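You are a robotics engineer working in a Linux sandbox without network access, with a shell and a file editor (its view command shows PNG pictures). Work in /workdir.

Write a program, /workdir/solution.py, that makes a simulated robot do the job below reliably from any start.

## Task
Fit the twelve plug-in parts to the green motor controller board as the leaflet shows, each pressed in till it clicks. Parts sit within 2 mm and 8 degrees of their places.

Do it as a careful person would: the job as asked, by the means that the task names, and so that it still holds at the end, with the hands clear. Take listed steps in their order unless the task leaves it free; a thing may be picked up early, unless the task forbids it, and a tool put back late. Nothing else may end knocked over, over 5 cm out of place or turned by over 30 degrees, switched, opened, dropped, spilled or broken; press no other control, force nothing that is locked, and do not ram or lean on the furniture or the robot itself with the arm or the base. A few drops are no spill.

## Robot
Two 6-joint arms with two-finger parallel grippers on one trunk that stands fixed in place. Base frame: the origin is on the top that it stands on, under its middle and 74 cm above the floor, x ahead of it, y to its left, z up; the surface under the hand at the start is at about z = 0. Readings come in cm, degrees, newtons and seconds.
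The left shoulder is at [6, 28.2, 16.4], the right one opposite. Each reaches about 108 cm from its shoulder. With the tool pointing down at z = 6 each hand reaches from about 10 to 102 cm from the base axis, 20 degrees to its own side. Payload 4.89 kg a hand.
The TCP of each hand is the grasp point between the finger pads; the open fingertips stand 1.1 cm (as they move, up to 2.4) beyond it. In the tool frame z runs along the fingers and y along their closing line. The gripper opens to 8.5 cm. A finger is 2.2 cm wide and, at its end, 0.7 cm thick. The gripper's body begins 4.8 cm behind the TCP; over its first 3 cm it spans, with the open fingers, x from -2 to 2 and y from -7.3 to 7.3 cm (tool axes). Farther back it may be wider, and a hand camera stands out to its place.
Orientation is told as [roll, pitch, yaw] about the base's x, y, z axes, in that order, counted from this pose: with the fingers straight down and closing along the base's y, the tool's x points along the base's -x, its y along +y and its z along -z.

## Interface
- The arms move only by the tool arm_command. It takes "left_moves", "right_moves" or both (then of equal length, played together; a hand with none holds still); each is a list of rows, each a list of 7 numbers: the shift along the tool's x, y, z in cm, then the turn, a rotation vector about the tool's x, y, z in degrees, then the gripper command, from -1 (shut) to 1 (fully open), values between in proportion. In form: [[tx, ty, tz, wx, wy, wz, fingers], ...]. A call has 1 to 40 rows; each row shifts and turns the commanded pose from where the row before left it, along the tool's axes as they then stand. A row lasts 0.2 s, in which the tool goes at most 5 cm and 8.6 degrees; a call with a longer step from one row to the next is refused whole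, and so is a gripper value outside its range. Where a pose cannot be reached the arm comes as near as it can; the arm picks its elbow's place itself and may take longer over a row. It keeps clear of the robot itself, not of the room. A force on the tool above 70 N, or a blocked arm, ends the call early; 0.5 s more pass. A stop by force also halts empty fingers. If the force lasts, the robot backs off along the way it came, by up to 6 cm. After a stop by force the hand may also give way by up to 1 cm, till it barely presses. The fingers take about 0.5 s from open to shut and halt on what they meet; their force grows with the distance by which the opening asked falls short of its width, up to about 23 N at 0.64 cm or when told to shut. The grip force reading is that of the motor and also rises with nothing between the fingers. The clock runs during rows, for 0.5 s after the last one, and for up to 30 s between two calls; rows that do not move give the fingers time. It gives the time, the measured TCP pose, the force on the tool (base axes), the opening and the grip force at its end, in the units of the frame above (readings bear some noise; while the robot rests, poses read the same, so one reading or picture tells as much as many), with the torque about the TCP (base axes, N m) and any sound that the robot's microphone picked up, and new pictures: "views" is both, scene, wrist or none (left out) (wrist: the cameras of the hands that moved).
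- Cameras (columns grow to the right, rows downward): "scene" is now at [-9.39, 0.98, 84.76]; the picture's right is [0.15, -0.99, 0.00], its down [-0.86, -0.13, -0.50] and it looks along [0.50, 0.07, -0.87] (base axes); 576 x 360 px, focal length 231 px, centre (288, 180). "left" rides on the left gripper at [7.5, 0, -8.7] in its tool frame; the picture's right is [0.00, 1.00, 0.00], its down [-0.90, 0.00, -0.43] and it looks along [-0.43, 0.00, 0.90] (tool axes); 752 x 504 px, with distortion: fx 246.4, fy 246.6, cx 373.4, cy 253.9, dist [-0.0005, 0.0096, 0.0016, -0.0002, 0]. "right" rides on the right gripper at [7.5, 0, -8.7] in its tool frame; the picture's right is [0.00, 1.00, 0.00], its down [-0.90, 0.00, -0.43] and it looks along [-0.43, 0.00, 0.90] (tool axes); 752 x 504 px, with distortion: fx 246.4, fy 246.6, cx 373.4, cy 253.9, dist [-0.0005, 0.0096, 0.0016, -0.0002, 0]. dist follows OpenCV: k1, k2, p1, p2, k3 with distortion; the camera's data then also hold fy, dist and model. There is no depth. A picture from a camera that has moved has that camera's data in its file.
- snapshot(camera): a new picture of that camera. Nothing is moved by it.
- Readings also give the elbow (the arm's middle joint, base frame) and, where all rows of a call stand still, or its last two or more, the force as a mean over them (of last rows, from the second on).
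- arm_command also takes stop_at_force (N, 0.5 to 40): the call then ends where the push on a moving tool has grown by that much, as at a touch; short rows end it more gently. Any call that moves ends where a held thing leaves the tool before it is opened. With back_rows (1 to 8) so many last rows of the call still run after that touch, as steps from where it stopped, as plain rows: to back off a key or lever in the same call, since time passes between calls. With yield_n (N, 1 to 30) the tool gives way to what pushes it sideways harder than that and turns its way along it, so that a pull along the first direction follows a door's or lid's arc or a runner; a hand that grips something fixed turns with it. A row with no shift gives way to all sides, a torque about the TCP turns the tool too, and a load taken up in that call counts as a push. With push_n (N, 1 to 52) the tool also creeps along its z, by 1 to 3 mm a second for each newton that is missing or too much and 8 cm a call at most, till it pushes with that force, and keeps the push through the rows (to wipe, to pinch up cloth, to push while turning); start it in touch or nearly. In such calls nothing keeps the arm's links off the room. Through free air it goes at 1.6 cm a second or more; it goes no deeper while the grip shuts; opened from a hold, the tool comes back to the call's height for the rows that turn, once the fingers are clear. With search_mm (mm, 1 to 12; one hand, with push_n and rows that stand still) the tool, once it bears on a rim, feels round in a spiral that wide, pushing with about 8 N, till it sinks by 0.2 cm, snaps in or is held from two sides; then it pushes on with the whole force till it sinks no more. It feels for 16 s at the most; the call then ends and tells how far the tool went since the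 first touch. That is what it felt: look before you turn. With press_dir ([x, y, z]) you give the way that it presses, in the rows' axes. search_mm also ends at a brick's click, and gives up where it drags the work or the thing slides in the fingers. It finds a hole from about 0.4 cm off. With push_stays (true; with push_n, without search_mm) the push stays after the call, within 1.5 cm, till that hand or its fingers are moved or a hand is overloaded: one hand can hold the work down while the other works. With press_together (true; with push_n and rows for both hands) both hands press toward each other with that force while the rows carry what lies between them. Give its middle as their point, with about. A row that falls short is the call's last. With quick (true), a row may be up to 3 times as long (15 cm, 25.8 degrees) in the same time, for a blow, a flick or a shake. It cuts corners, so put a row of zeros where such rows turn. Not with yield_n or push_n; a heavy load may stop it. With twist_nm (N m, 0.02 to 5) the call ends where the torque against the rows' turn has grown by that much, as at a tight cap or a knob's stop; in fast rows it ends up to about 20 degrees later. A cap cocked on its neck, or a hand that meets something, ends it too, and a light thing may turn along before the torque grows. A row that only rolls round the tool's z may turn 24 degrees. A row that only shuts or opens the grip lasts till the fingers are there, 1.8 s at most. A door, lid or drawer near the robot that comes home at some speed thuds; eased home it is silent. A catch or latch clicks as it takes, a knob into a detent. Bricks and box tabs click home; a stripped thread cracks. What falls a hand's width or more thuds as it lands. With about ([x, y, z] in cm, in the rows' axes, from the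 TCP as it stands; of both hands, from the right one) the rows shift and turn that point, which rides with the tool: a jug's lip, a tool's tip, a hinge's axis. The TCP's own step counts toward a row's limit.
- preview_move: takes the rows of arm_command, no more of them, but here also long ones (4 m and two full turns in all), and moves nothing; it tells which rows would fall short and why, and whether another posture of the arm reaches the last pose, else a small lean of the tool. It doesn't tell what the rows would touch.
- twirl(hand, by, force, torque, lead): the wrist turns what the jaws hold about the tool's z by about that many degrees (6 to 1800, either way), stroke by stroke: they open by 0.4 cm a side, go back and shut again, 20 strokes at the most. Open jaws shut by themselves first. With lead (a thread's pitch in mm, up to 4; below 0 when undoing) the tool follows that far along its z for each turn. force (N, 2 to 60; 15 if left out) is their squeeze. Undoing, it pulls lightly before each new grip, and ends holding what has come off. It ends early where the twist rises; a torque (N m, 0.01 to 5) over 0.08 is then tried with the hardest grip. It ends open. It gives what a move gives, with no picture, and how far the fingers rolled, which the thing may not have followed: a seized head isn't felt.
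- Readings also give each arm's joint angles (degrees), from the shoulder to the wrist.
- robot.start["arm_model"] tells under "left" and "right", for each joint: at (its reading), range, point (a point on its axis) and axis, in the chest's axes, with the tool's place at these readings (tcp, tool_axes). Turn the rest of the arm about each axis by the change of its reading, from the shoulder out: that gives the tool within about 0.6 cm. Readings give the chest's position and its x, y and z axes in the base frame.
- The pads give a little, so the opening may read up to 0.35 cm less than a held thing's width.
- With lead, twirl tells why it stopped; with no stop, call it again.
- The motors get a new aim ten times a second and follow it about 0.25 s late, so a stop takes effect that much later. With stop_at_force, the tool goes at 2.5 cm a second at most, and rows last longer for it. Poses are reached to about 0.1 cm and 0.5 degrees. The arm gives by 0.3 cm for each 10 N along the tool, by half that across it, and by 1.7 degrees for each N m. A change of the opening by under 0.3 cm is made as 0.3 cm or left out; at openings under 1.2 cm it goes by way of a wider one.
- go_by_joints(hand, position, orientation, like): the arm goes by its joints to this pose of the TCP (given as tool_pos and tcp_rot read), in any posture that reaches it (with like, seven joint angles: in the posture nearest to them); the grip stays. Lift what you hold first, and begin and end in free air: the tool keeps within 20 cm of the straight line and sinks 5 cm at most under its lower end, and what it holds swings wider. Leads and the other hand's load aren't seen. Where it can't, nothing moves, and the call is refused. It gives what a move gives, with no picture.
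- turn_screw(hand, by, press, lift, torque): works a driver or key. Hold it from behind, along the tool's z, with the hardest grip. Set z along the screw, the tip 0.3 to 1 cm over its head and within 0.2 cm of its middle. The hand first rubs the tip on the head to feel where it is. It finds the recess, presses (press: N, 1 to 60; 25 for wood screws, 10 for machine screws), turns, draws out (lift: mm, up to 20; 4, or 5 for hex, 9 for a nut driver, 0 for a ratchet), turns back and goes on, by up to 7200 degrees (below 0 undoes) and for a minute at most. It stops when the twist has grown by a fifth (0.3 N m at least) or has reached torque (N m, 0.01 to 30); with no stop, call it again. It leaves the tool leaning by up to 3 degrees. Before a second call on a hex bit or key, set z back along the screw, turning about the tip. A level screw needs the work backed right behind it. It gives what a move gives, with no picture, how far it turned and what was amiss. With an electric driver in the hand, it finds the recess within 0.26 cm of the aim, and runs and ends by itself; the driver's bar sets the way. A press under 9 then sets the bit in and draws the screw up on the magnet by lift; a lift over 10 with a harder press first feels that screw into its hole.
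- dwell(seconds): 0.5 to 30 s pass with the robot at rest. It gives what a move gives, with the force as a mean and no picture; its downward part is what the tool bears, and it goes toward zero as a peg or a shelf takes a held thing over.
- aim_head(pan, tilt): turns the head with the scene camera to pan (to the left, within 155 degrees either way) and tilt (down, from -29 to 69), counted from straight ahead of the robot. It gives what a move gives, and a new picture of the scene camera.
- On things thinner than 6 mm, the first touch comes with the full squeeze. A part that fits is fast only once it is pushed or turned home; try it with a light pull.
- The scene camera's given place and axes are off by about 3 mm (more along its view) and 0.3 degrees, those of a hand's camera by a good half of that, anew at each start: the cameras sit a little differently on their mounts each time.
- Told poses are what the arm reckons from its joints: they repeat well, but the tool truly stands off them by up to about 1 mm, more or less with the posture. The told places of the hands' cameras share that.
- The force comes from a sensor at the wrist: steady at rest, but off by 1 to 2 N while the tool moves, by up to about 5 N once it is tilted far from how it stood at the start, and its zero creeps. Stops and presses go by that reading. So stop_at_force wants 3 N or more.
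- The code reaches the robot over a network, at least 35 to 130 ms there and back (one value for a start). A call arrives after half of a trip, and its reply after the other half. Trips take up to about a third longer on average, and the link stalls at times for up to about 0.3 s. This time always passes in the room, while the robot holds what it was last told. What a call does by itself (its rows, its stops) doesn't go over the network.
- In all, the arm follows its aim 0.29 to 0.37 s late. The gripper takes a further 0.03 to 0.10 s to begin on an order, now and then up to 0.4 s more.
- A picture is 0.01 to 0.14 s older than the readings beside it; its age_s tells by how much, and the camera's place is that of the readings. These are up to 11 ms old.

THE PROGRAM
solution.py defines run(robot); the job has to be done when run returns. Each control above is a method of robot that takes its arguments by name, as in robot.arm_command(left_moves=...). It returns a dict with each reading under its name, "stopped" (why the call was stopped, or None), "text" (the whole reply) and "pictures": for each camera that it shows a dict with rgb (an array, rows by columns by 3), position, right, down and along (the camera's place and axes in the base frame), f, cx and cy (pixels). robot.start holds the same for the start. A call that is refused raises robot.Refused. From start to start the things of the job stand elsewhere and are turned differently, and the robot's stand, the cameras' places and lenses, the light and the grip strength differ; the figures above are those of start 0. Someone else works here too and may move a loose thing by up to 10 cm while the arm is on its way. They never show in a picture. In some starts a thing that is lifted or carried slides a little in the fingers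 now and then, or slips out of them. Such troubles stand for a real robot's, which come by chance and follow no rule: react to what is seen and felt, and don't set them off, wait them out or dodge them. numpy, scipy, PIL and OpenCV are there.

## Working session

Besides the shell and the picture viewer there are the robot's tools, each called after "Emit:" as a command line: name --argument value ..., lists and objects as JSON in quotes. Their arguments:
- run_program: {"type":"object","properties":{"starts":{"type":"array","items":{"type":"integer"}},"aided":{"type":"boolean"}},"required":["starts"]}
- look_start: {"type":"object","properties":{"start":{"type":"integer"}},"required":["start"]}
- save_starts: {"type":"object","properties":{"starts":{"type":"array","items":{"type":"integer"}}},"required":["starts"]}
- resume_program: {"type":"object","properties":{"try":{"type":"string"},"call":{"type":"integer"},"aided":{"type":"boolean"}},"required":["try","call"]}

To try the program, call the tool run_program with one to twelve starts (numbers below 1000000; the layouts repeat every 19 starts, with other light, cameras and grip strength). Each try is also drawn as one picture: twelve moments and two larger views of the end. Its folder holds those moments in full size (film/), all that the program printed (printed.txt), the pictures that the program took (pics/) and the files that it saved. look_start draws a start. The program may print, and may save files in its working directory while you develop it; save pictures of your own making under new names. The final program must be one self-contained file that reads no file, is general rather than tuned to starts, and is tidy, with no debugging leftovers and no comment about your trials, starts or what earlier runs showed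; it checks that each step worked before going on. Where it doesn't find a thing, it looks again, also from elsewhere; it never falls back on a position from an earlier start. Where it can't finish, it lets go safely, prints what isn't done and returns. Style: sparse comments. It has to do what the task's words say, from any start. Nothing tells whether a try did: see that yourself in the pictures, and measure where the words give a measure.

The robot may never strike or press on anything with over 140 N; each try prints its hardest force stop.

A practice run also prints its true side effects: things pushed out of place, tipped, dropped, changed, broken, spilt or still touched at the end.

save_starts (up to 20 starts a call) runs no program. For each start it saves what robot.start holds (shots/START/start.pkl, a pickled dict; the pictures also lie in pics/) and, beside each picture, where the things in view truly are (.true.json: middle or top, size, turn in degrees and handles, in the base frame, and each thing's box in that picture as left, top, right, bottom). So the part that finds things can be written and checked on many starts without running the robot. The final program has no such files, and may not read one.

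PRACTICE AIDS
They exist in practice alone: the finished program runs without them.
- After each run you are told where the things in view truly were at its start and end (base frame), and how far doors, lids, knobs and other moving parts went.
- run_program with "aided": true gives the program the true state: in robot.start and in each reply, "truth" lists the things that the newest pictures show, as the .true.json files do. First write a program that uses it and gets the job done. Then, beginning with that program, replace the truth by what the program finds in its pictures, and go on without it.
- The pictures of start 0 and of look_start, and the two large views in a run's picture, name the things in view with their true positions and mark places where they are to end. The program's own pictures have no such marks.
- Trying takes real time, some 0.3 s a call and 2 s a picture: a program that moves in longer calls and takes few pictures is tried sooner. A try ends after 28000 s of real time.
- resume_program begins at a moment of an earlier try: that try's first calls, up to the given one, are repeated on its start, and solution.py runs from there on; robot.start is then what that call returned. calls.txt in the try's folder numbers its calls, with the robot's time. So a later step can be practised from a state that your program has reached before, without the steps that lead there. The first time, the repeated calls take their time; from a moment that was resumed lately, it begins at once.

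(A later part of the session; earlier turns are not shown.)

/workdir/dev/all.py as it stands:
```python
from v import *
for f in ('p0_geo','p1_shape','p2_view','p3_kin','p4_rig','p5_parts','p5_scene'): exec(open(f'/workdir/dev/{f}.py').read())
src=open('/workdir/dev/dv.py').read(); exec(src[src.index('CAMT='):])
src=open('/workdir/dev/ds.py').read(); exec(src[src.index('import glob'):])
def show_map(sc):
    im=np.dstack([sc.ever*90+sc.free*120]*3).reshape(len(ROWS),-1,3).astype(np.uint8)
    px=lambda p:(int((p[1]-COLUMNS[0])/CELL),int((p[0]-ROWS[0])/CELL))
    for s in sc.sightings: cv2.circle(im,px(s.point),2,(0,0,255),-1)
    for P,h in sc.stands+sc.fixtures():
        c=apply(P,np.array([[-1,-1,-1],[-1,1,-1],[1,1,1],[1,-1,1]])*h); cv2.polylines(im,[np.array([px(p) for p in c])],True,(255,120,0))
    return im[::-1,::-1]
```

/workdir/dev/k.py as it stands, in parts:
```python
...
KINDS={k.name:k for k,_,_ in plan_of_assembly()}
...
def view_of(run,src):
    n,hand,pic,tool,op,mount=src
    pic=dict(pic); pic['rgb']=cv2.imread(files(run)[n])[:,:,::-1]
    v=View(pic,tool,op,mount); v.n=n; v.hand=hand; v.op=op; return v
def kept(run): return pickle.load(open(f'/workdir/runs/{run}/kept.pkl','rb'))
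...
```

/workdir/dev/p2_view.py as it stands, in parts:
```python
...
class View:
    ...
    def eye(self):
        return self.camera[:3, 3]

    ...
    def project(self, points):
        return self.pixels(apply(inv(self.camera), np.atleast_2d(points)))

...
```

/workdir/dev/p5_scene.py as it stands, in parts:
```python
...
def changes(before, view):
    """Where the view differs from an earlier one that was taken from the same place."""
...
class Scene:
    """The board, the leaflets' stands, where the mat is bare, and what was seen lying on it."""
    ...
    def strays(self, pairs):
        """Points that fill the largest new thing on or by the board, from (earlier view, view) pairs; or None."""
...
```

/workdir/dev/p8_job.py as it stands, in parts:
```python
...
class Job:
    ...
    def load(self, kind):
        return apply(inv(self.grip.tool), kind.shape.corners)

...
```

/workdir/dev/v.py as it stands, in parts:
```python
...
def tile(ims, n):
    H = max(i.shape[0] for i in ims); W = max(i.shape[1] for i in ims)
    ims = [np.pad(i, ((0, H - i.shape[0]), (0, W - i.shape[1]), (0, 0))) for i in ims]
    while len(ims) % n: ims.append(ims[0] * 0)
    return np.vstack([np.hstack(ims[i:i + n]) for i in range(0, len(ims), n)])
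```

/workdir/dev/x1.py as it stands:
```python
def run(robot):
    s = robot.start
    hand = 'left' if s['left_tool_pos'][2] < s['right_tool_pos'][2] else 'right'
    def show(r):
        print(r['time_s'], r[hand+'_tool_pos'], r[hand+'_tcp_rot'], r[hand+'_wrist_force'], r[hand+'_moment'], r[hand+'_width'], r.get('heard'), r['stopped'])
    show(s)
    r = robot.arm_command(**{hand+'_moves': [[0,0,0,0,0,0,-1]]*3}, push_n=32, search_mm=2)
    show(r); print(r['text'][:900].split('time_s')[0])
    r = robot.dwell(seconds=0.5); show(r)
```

View /workdir/pics/a.png

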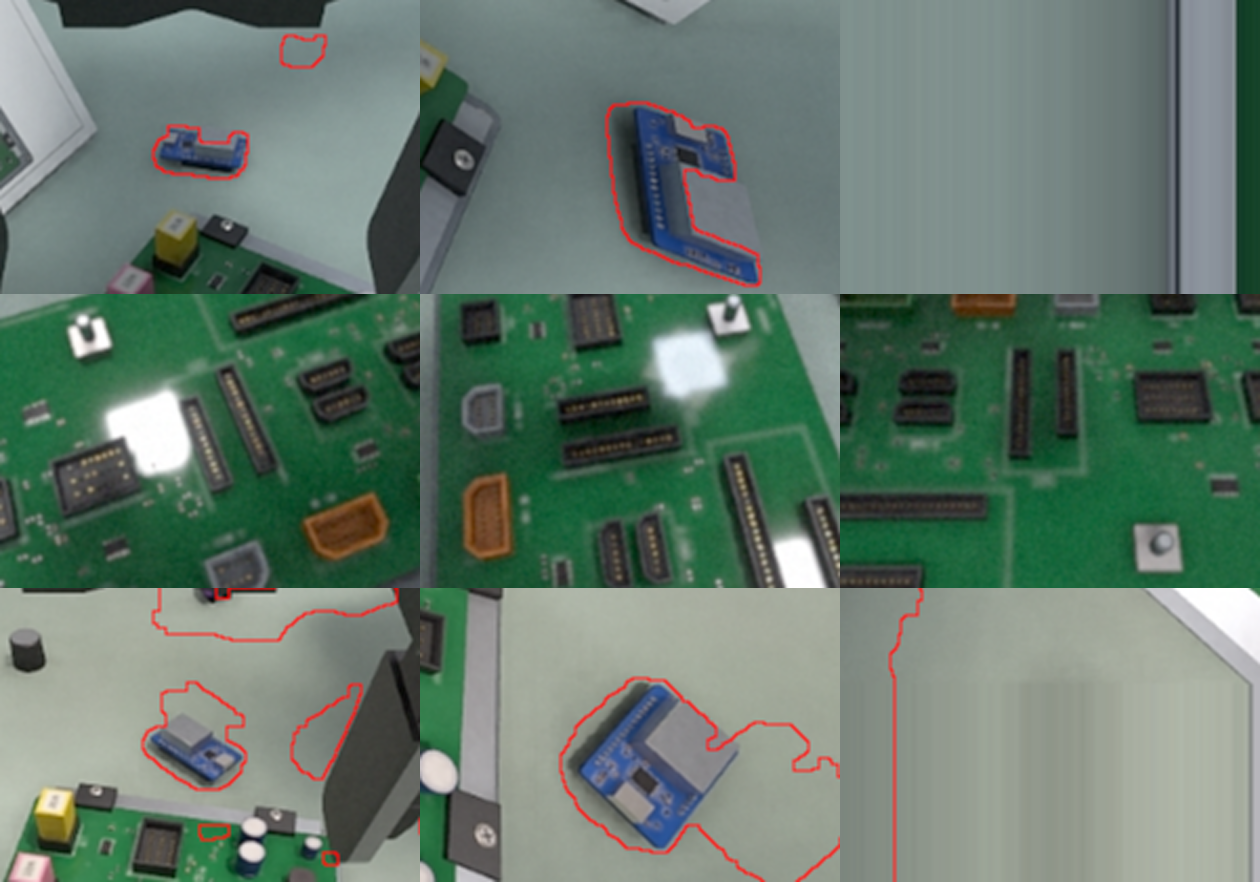

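```bash
cd /workdir/dev; f() { cut -c1-150 $1 | grep -v -e ' held \[' -e 'true tool' -e ' seat \[' -e ' press' -e ' ready' | sed 's/stopped in row//; s/; the commanded pose is now the measured one//'; }; f ../runs/015_start10/log.txt | awk '/yellow fuse [0-9]/{p=1} p' | head -14; echo; f ../runs/015_start6/log.txt | grep -v look | awk '{print}' | sed -n '10,75p' | cut -c1-75; python - <<'E'
from k import *
ims=[]
for r,n in (('015_start0',1381),('015_start6',338)):
    e=[e for e in kept(r) if e[0]=='pairs' and e[2][-1][0]==n][0]
    vs=[view_of(r,s) for s in e[2]]; sc=Scene(); sc.board=e[3][0]; sc.fitted=[(KINDS[a],b) for a,b in e[3][1]]
    pairs=list(zip(vs[::2],vs[1::2])); pts=sc.strays(pairs)
    for b,v in pairs:
        m=changes(b,v); w=copy.copy(v); w.rgb=v.rgb.copy(); ed=cv2.morphologyEx(m.astype(np.uint8),cv2.MORPH_GRADIENT,np.ones((2,2)))>0; w.rgb[ed]=(255,0,0)
        c=v.project(pts.mean(0))[0]; print(v.eye.round(1))
        im=cv2.getRectSubPix(np.ascontiguousarray(w.rgb[:,:,::-1]),(200,140),tuple(c.round())); im=cv2.resize((255*(np.clip(im,0,255)/255)**.7).astype(np.uint8),None,fx=2.1,fy=2.1,interpolation=cv2.INTER_CUBIC)
        ims.append(cv2.rotate(im,cv2.ROTATE_180))
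a=tile(ims,3); b=cv2.imread('/workdir/runs/015_start8/film.png')[600:]; b=cv2.resize(b,(a.shape[1],394))
cv2.imwrite('/workdir/pics/a.png',np.vstack([a,b]))
import pickle; s=pickle.load(open('/workdir/shots/8/start.pkl','rb')); print(s['left_tool_pos'],s['right_tool_pos'],s['left_joint angles'])
for i in range(19):
    s=pickle.load(open(f'/workdir/shots/{i}/start.pkl','rb')); print(i,s['left_tool_pos'],s['right_tool_pos'],end=' | ')
E
```

```text
376 yellow fuse 642.2
382   look left [ 16.1 -16.8   1. ] up [-0.  1.  0.] margin 0.7 [0.96]
386   look left [ 16.1 -16.8   0.6] up [-0.  1.  0.] margin 1.4 [0.95, 0.99]
393   pick left tilt 0 w 1.51 to [-0.  1.  0.] share 0.93 support 0.51 gap [0.02 0.24]
408   put [ 23.33 -14.55   0.6 ] tilt 0 dz -0.05
415   look left [ 23.4 -14.5   1. ] up [-0.  1. -0.] margin 0.8 [0.97]
419   look left [ 23.3 -14.6   0.6] up [ 0.  1. -0.] margin 1.4 [0.98, 0.99]
426   pick left tilt 0 w 2.19 to [0. 1. 0.] share 0.99 support 0.62 gap [0.03 0.09]
441   put [ 23.34 -14.62   0.66] tilt 0 dz 0.01
448   look left [ 23.4 -14.4   1. ] up [ 0.  1. -0.] margin 0.2 [1.0]
452   look left [ 23.5 -14.5   0.6] up [ 0.  1. -0.] margin 0.6 [0.99, 0.82]
459   pick left tilt 0 w 1.51 to [ 0.  1. -0.] share 0.83 support 0.43 gap [0.07 0.06]
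474   put [ 23.27 -14.84   0.66] tilt 1 dz 0.01
481   look left [ 23.2 -14.7   1. ] up [ 0.  1. -0.] margin 0.4 [0.82]

212   put [42.84 18.86  1.12] tilt 44 dz 0.08
230   pick left tilt 0 w 1.39 to None share 0.9 support 0.68 gap [0.05 0.23
248   in [0.07 0.02 0.13] 
264   seated [-0.06  0.06 -0.02] 0.8 support 0.5 share 0.68
264 green terminal block 428.4
281   pick left tilt 45 w 3.2 to [0. 0. 1.] share 0.94 support 0.37 gap [0.
296   put [23.33 -8.1   1.1 ] tilt 43 dz 0.04
314   pick left tilt 0 w 1.39 to None share 0.87 support 0.61 gap [0.03 0.1
323 !the left arm stopped:  21 (left hand): the held thing left the tool
338   strays [1775  156  110   51]
342   snatch left [43.9  7.6  5.5] 3.7 of [43.8  7.7  4. ] [2.6 3.6 4.2]
353   put [38.81 20.13  1.11] tilt 0 dz 0.06
379   pick left tilt 0 w 2.09 to [ 0. -1.  0.] share 0.82 support 0.51 gap 
394   put [39.55 20.03  0.64] tilt 0 dz -0.06
416   pick left tilt 0 w 2.09 to [-0. -1.  0.] share 0.82 support 0.66 gap 
431   put [39.51 20.04  0.72] tilt 0 dz 0.02
457   pick left tilt 0 w 3.2 to [ 0. -1. -0.] share 0.75 support 0.54 gap [
472   put [39.76 20.1   0.69] tilt 1 dz -0.01
490   pick left tilt 0 w 2.09 to [ 0. -1.  0.] share 0.81 support 0.51 gap 
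505   put [39.81 20.12  0.72] tilt 1 dz 0.02
527   pick left tilt 0 w 2.09 to [-0. -1.  0.] share 0.86 support 0.66 gap 
542   put [39.75 20.1   0.69] tilt 0 dz -0.01
568   pick left tilt 0 w 3.2 to [ 0. -1.  0.] share 0.75 support 0.5 gap [0
583   put [40.2  20.09  0.69] tilt 1 dz -0.01
601   pick left tilt 0 w 2.09 to [ 0. -1.  0.] share 0.81 support 0.5 gap [
616   put [40.14 20.06  0.64] tilt 0 dz -0.06
638   pick left tilt 0 w 2.09 to [-0. -1.  0.] share 0.85 support 0.68 gap 
653   put [40.05 20.18  0.68] tilt 0 dz -0.02
675   pick left tilt 0 w 2.09 to [ 0. -1.  0.] share 0.79 support 0.5 gap [
690   put [40.12 20.21  0.74] tilt 0 dz 0.02
712   pick left tilt 0 w 2.09 to [-0. -1.  0.] share 0.85 support 0.63 gap 
727   put [40.08 20.21  0.69] tilt 0 dz -0.01
753   pick left tilt 0 w 3.2 to [ 0. -1. -0.] share 0.75 support 0.52 gap [
768   put [40.44 20.2   0.7 ] tilt 1 dz 0.0
786   pick left tilt 0 w 2.09 to [ 0. -1.  0.] share 0.81 support 0.49 gap 
801   put [40.48 20.08  0.7 ] tilt 0 dz -0.0
823   pick left tilt 0 w 2.09 to [-0. -1.  0.] share 0.82 support 0.65 gap 
838   put [40.52 20.17  0.72] tilt 0 dz 0.02
864   pick left tilt 0 w 3.2 to [ 0. -1. -0.] share 0.75 support 0.48 gap [
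879   put [40.85 20.09  0.7 ] tilt 1 dz -0.01
897   pick left tilt 0 w 2.09 to [ 0. -1.  0.] share 0.82 support 0.48 gap 
912   put [40.84 20.06  0.72] tilt 0 dz 0.02
934   pick left tilt 0 w 2.09 to [-0. -1.  0.] share 0.84 support 0.64 gap 
949   put [40.78 22.5   0.69] tilt 0 dz -0.01
975   pick left tilt 0 w 3.2 to [ 0. -1.  0.] share 0.75 support 0.44 gap [
990   put [41.12 22.55  0.69] tilt 1 dz -0.01
1008   pick left tilt 0 w 2.09 to [ 0. -1.  0.] share 0.83 support 0.51 gap
1013 !the left arm stopped:  5 (left hand): the held thing left the tool
1035   pick left tilt 0 w 1.39 to None share 0.85 support 0.62 gap [0.02 0.
1055   in [-0.04  0.02  0.16] 
1071   seated [-0.04  0.05  0.02] 0.4 support 0.4 share 0.8
1071 yellow fuse 1511.4
1089   pick right tilt 45 w 1.51 to [0. 0. 1.] share 0.95 support 0.5 gap [
1104   put [ 46.98 -25.28   1.04] tilt 45 dz -0.05
1122   pick right tilt 0 w 1.29 to None share 0.88 support 0.55 gap [0.03 0
1140   in [-0.03  0.01  0.58] 
1156   seated [ 0.03 -0.04  0.02] 0.8 support 0.42 share 0.83
1156 pink fuse 1641.9
1174   pick left tilt 0 w 1.51 to [0. 1. 0.] share 0.84 support 0.54 gap [0
1189   put [43.34 21.96  0.59] tilt 0 dz -0.06
1207   pick left tilt 45 w 1.51 to [-0. -0.  1.] share 0.95 support 0.56 ga
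1222   put [39.56 23.66  1.07] tilt 46 dz -0.02
1240   pick left tilt 0 w 1.29 to None share 0.77 support 0.58 gap [0.03 0.
1258   in [0.01 0.05 0.17] 
1277   seated [-0.03 -0.    0.  ] 0.8 support 0.51 share 0.72
1277 processor module 1832.0
  strays [3688  165    8    3]
[30.5 -0.  21.1]
[39.   7.3 21.2]
[41.5 -6.2 21. ]
  strays [1775  156  110   51]
[38.8  7.3 21. ]
[30.9 -2.5 21.1]
[41.3 -6.3 21.2]
[55.92, -4.81, 31.44] [35.77, -51.75, 30.85] [31.9, 24.9, 0.0, 64.0, 89.0, 90.0, 31.8]
0 [63.13, 28.4, 25.82] [54.48, -24.73, 28.19] | 1 [38.53, -4.98, 35.41] [44.57, -52.76, 33.26] | 2 [58.99, 30.42, 28.76] [54.89, -11.73, 34.66] | 3 [54.76, 12.23, 33.94] [53.69, -28.52, 35.28] | 4 [61.28, 50.96, 27.93] [55.14, -10.3, 25.62] | 5 [59.41, 5.47, 30.19] [50.11, -36.54, 29.56] | 6 [46.49, 9.55, 35.2] [61.39, -38.13, 32.8] | 7 [52.57, 19.59, 26.38] [51.97, -21.15, 31.87] | 8 [55.92, -4.81, 31.44] [35.77, -51.75, 30.85] | 9 [60.24, 26.68, 27.27] [63.91, -31.08, 29.85] | 10 [46.82, 7.59, 29.55] [47.1, -45.04, 26.89] | 11 [55.97, 3.51, 25.38] [43.54, -42.81, 31.3] | 12 [55.87, 5.5, 29.06] [47.82, -36.54, 29.23] | 13 [38.66, -3.57, 33.8] [42.76, -49.2, 27.61] | 14 [52.59, 19.28, 25.82] [59.3, -33.98, 25.56] | 15 [55.25, 9.44, 27.79] [63.85, -42.73, 33.78] | 16 [55.64, 7.13, 36.05] [54.96, -48.31, 27.69] | 17 [56.58, 31.58, 28.73] [52.88, -18.76, 28.17] | 18 [61.8, 26.0, 25.49] [59.48, -30.84, 29.04] | 
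```

View /workdir/pics/a.png

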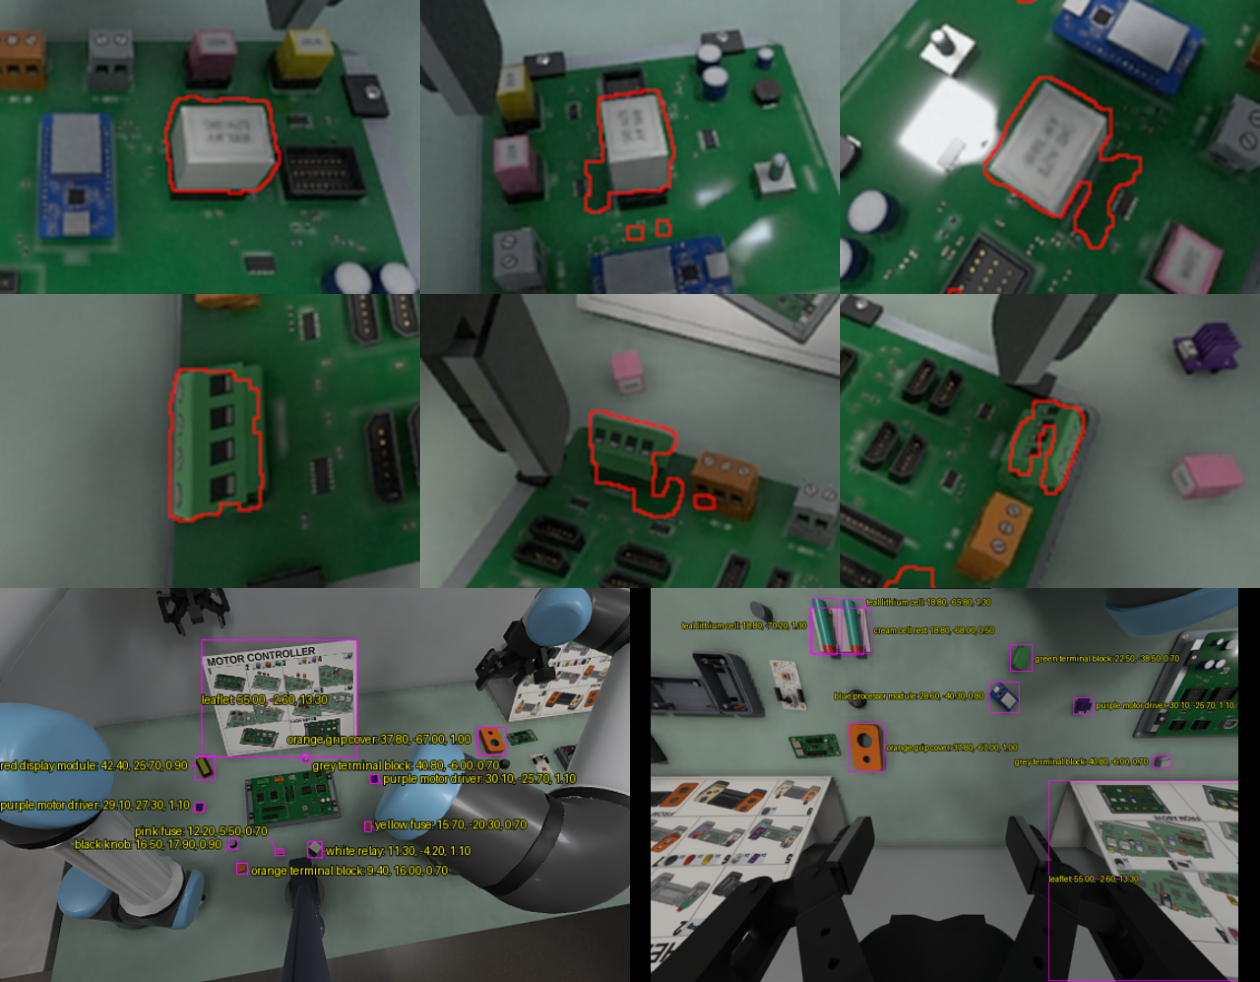

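```bash
cd /workdir/dev; ls; wc -l p*.py; cat build.py; cat p0_geo.py p1_shape.py
```

```text
B4.pkl
all.py
ba.py
bfit.py
build.py
cal.pkl
cal.py
col.pkl
col.py
colfit.py
colfit2.py
ds.py
dv.py
e1.py
e2.py
e3.py
e4.py
e5.py
e6.py
e7.py
e8.py
inst_display.pkl
inst_driver.pkl
inst_green.pkl
inst_grey.pkl
inst_knob.pkl
inst_orange.pkl
inst_pink.pkl
inst_processor.pkl
inst_relay.pkl
inst_yellow.pkl
k.py
lay.py
lib0.py
mk.py
p0_geo.py
p1_shape.py
p2_view.py
p3_kin.py
p4_rig.py
p5_parts.py
p5_scene.py
p6_move.py
p7_grasp.py
p8_job.py
p9_dev.py
pfit.py
sol_014.py
t.py
t2.py
v.py
x1.py
   85 p0_geo.py
   83 p1_shape.py
  178 p2_view.py
  157 p3_kin.py
  117 p4_rig.py
  210 p5_parts.py
  183 p5_scene.py
  153 p6_move.py
  175 p7_grasp.py
  418 p8_job.py
   49 p9_dev.py
   31 pfit.py
 1839 total
import sys,re
final='final' in sys.argv
files=['p0_geo','p1_shape','p2_view','p3_kin','p4_rig','p5_parts','p5_scene','p6_move','p7_grasp','p8_job']+([] if final else ['p9_dev']+sys.argv[1:])
src='\n\n'.join(open(f'/workdir/dev/{f}.py').read().strip('\n')+'\n' for f in files)
if final:
    src=''.join(l for l in src.splitlines(True) if not l.rstrip().endswith('# dev'))
src=re.sub(r'\n{4,}','\n\n\n',src)
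open('/workdir/solution.py','w').write(src); compile(src,'s','exec'); print(len(src.splitlines()),'lines')
"""Fits the twelve plug-in parts to the motor controller board, in the leaflet's order.

Lengths are in cm, angles in degrees, poses are 4x4 matrices in the base frame.
"""
import copy
import functools
import itertools
import math
from collections import namedtuple

import cv2
import numpy as np
from scipy import ndimage
from scipy.spatial import ConvexHull
from scipy.spatial.transform import Rotation

# ---------------------------------------------------------------- poses

X, Y, Z = np.eye(3)
HANDS = ('left', 'right')
DOWN = np.diag([-1.0, 1.0, -1.0, 1.0])


def unit(v):
    return v / np.maximum(np.linalg.norm(v, axis=-1, keepdims=True), 1e-9)


def shift(x=0.0, y=0.0, z=0.0):
    T = np.eye(4)
    T[:3, 3] = x, y, z
    return T


def turn(axis, degrees=1.0):
    T = np.eye(4)
    T[:3, :3] = cv2.Rodrigues(np.radians(np.asarray(axis, float) * degrees))[0]
    return T


def frame(x, y, z, origin):
    T = np.eye(4)
    T[:3] = np.column_stack([x, y, z, origin])
    return T


def inv(T):
    return frame(*T[:3, :3], -T[:3, 3] @ T[:3, :3])


def apply(T, points):
    return np.asarray(points, float) @ T[:3, :3].T + T[:3, 3]


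def nudge(v):
    return shift(*v[:3]) @ turn(v[3:6])


def rotvec(T):
    return Rotation.from_matrix(T[:3, :3]).as_rotvec(degrees=True)


def gap(A, B, at=(0, 0, 0)):
    """Distance and angle between two poses."""
    return np.linalg.norm(apply(A, at) - apply(B, at)), np.linalg.norm(rotvec(inv(A) @ B))


def wrap(degrees):
    return (degrees + 180) % 360 - 180


def heading(v):
    return math.degrees(math.atan2(v[1], v[0]))


def angle_between(a, b):
    return math.degrees(math.acos(np.clip(a @ b, -1, 1)))


def tool_pose(position, yaw=0.0, pitch=0.0):
    return shift(*position) @ turn(Z, yaw) @ turn(Y, pitch) @ DOWN



def lattice(*axes):
    return np.stack(np.meshgrid(*axes, indexing='ij'), -1).reshape(-1, len(axes))
# ---------------------------------------------------------------- solid models


def block(width, depth, low, high, paint, x=0.0, y=0.0, cut=0.0):
    """An upright prism; cut takes off its two rear corners."""
    w, d = width / 2, depth / 2
    rear = [(w, d - cut), (w - cut, d), (cut - w, d), (-w, d - cut)] if cut else [(w, d), (-w, d)]
    return np.array([(-w, -d), (w, -d)] + rear) + (x, y), low, high, paint


def disc(diameter, low, high, paint, x=0.0, y=0.0, sides=8):
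    a = np.arange(sides) * 2 * np.pi / sides
    return np.column_stack([np.cos(a), np.sin(a)]) * diameter / 2 + (x, y), low, high, paint


class Shape:
    """A union of convex prisms with points along their edges."""

    def __init__(self, solids, spacing=0.12):
        self.solids = solids
        self.planes, corners, edges = [], [], []
        for index, (outline, low, high, _) in enumerate(solids):
            a = np.column_stack([outline, np.zeros(len(outline))])
            b = np.roll(a, -1, 0)
            normals = np.cross(unit(b - a), Z)
            self.planes.append((np.vstack([normals, Z, -Z]), np.r_[(normals * a).sum(1), high, -low]))
            corners += [a + low * Z, a + high * Z]
            for p, q, n, before in zip(a, b, normals, np.roll(normals, 1, 0)):
                for start, end, m in ((p + high * Z, q + high * Z, Z), (p + low * Z, q + low * Z, -Z),
                                      (p + low * Z, p + high * Z, before)):
                    count = round(np.linalg.norm(end - start) / spacing)
                    edges += [np.r_[start + (end - start) * (i + 0.5) / count, unit(end - start), n, m, index]
                              for i in range(count)]
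        edges = np.reshape(edges, (-1, 13))
        self.points, self.tangents, self.face_a, self.face_b = (edges[:, i:i + 3] for i in (0, 3, 6, 9))
        self.owner = edges[:, 12].astype(int)
        self.corners = np.vstack(corners)
        self.low, self.high = self.corners.min(0), self.corners.max(0)
        self.size, self.middle = self.high - self.low, (self.high + self.low) / 2

    def cast(self, origin, rays):
        """For each ray, how far along it the first solid lies, and which (-1 for none)."""
        depth, which = np.full(len(rays), np.inf), np.full(len(rays), -1)
        for index, (normals, offsets) in enumerate(self.planes):
            slope = normals @ rays.T + 1e-12
            t = (offsets - normals @ origin)[:, None] / slope
            enter = np.where(slope < 0, t, 0).max(0)
            hit = (enter < np.where(slope > 0, t, np.inf).min(0)) & (enter < depth)
            depth[hit], which[hit] = enter[hit], index
        return depth, which

    def visible_edges(self, eye):
        rays = self.points - eye
        a, b = (rays * self.face_a).sum(1) < 0, (rays * self.face_b).sum(1) < 0
        sharp = (self.face_a * self.face_b).sum(1) < 0.8
        seen = np.flatnonzero((a != b) | (a & sharp))
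        return seen[self.cast(eye, rays[seen])[0] > 0.999]

    def box(self, pose, pad=0.0):
        return pose @ shift(*self.middle), self.size / 2 + pad


def strikes(boxes, origin, rays, reach=np.inf):
    """Which rays meet any of the boxes, each given as (pose, half sizes), within reach times their length."""
    hit = np.zeros(len(rays), bool)
    for pose, half in boxes:
        start, slope = apply(inv(pose), origin)[:, None], pose[:3, :3].T @ rays.T + 1e-12
        a, b = (-half[:, None] - start) / slope, (half[:, None] - start) / slope
        hit |= np.maximum(np.minimum(a, b).max(0), 0) < np.minimum(np.maximum(a, b).min(0), reach)
    return hit


def finger_reach(opening):
    """How far the fingertips stand beyond the TCP."""
    return math.sqrt(32.5 - (opening / 2 - 0.6) ** 2) - 3.28


def gripper_outline(opening):
    tip = finger_reach(opening)
    return Shape([block(4.4, 30, -7.5, -5.0, 'hand')] + [solid for side in (-1, 1) for solid in (
        block(2.25, 0.75, tip - 3.8, tip + 0.05, 'hand', y=side * (opening / 2 + 0.43)),
        block(1.6, 1.2, tip - 4.5, tip - 0.4, 'hand', y=side * (opening / 2 + 1.0)),
        block(4.4, 14, -7.5, tip - 4.5, 'hand', y=side * (opening / 2 + 7.0)))], spacing=3)
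```

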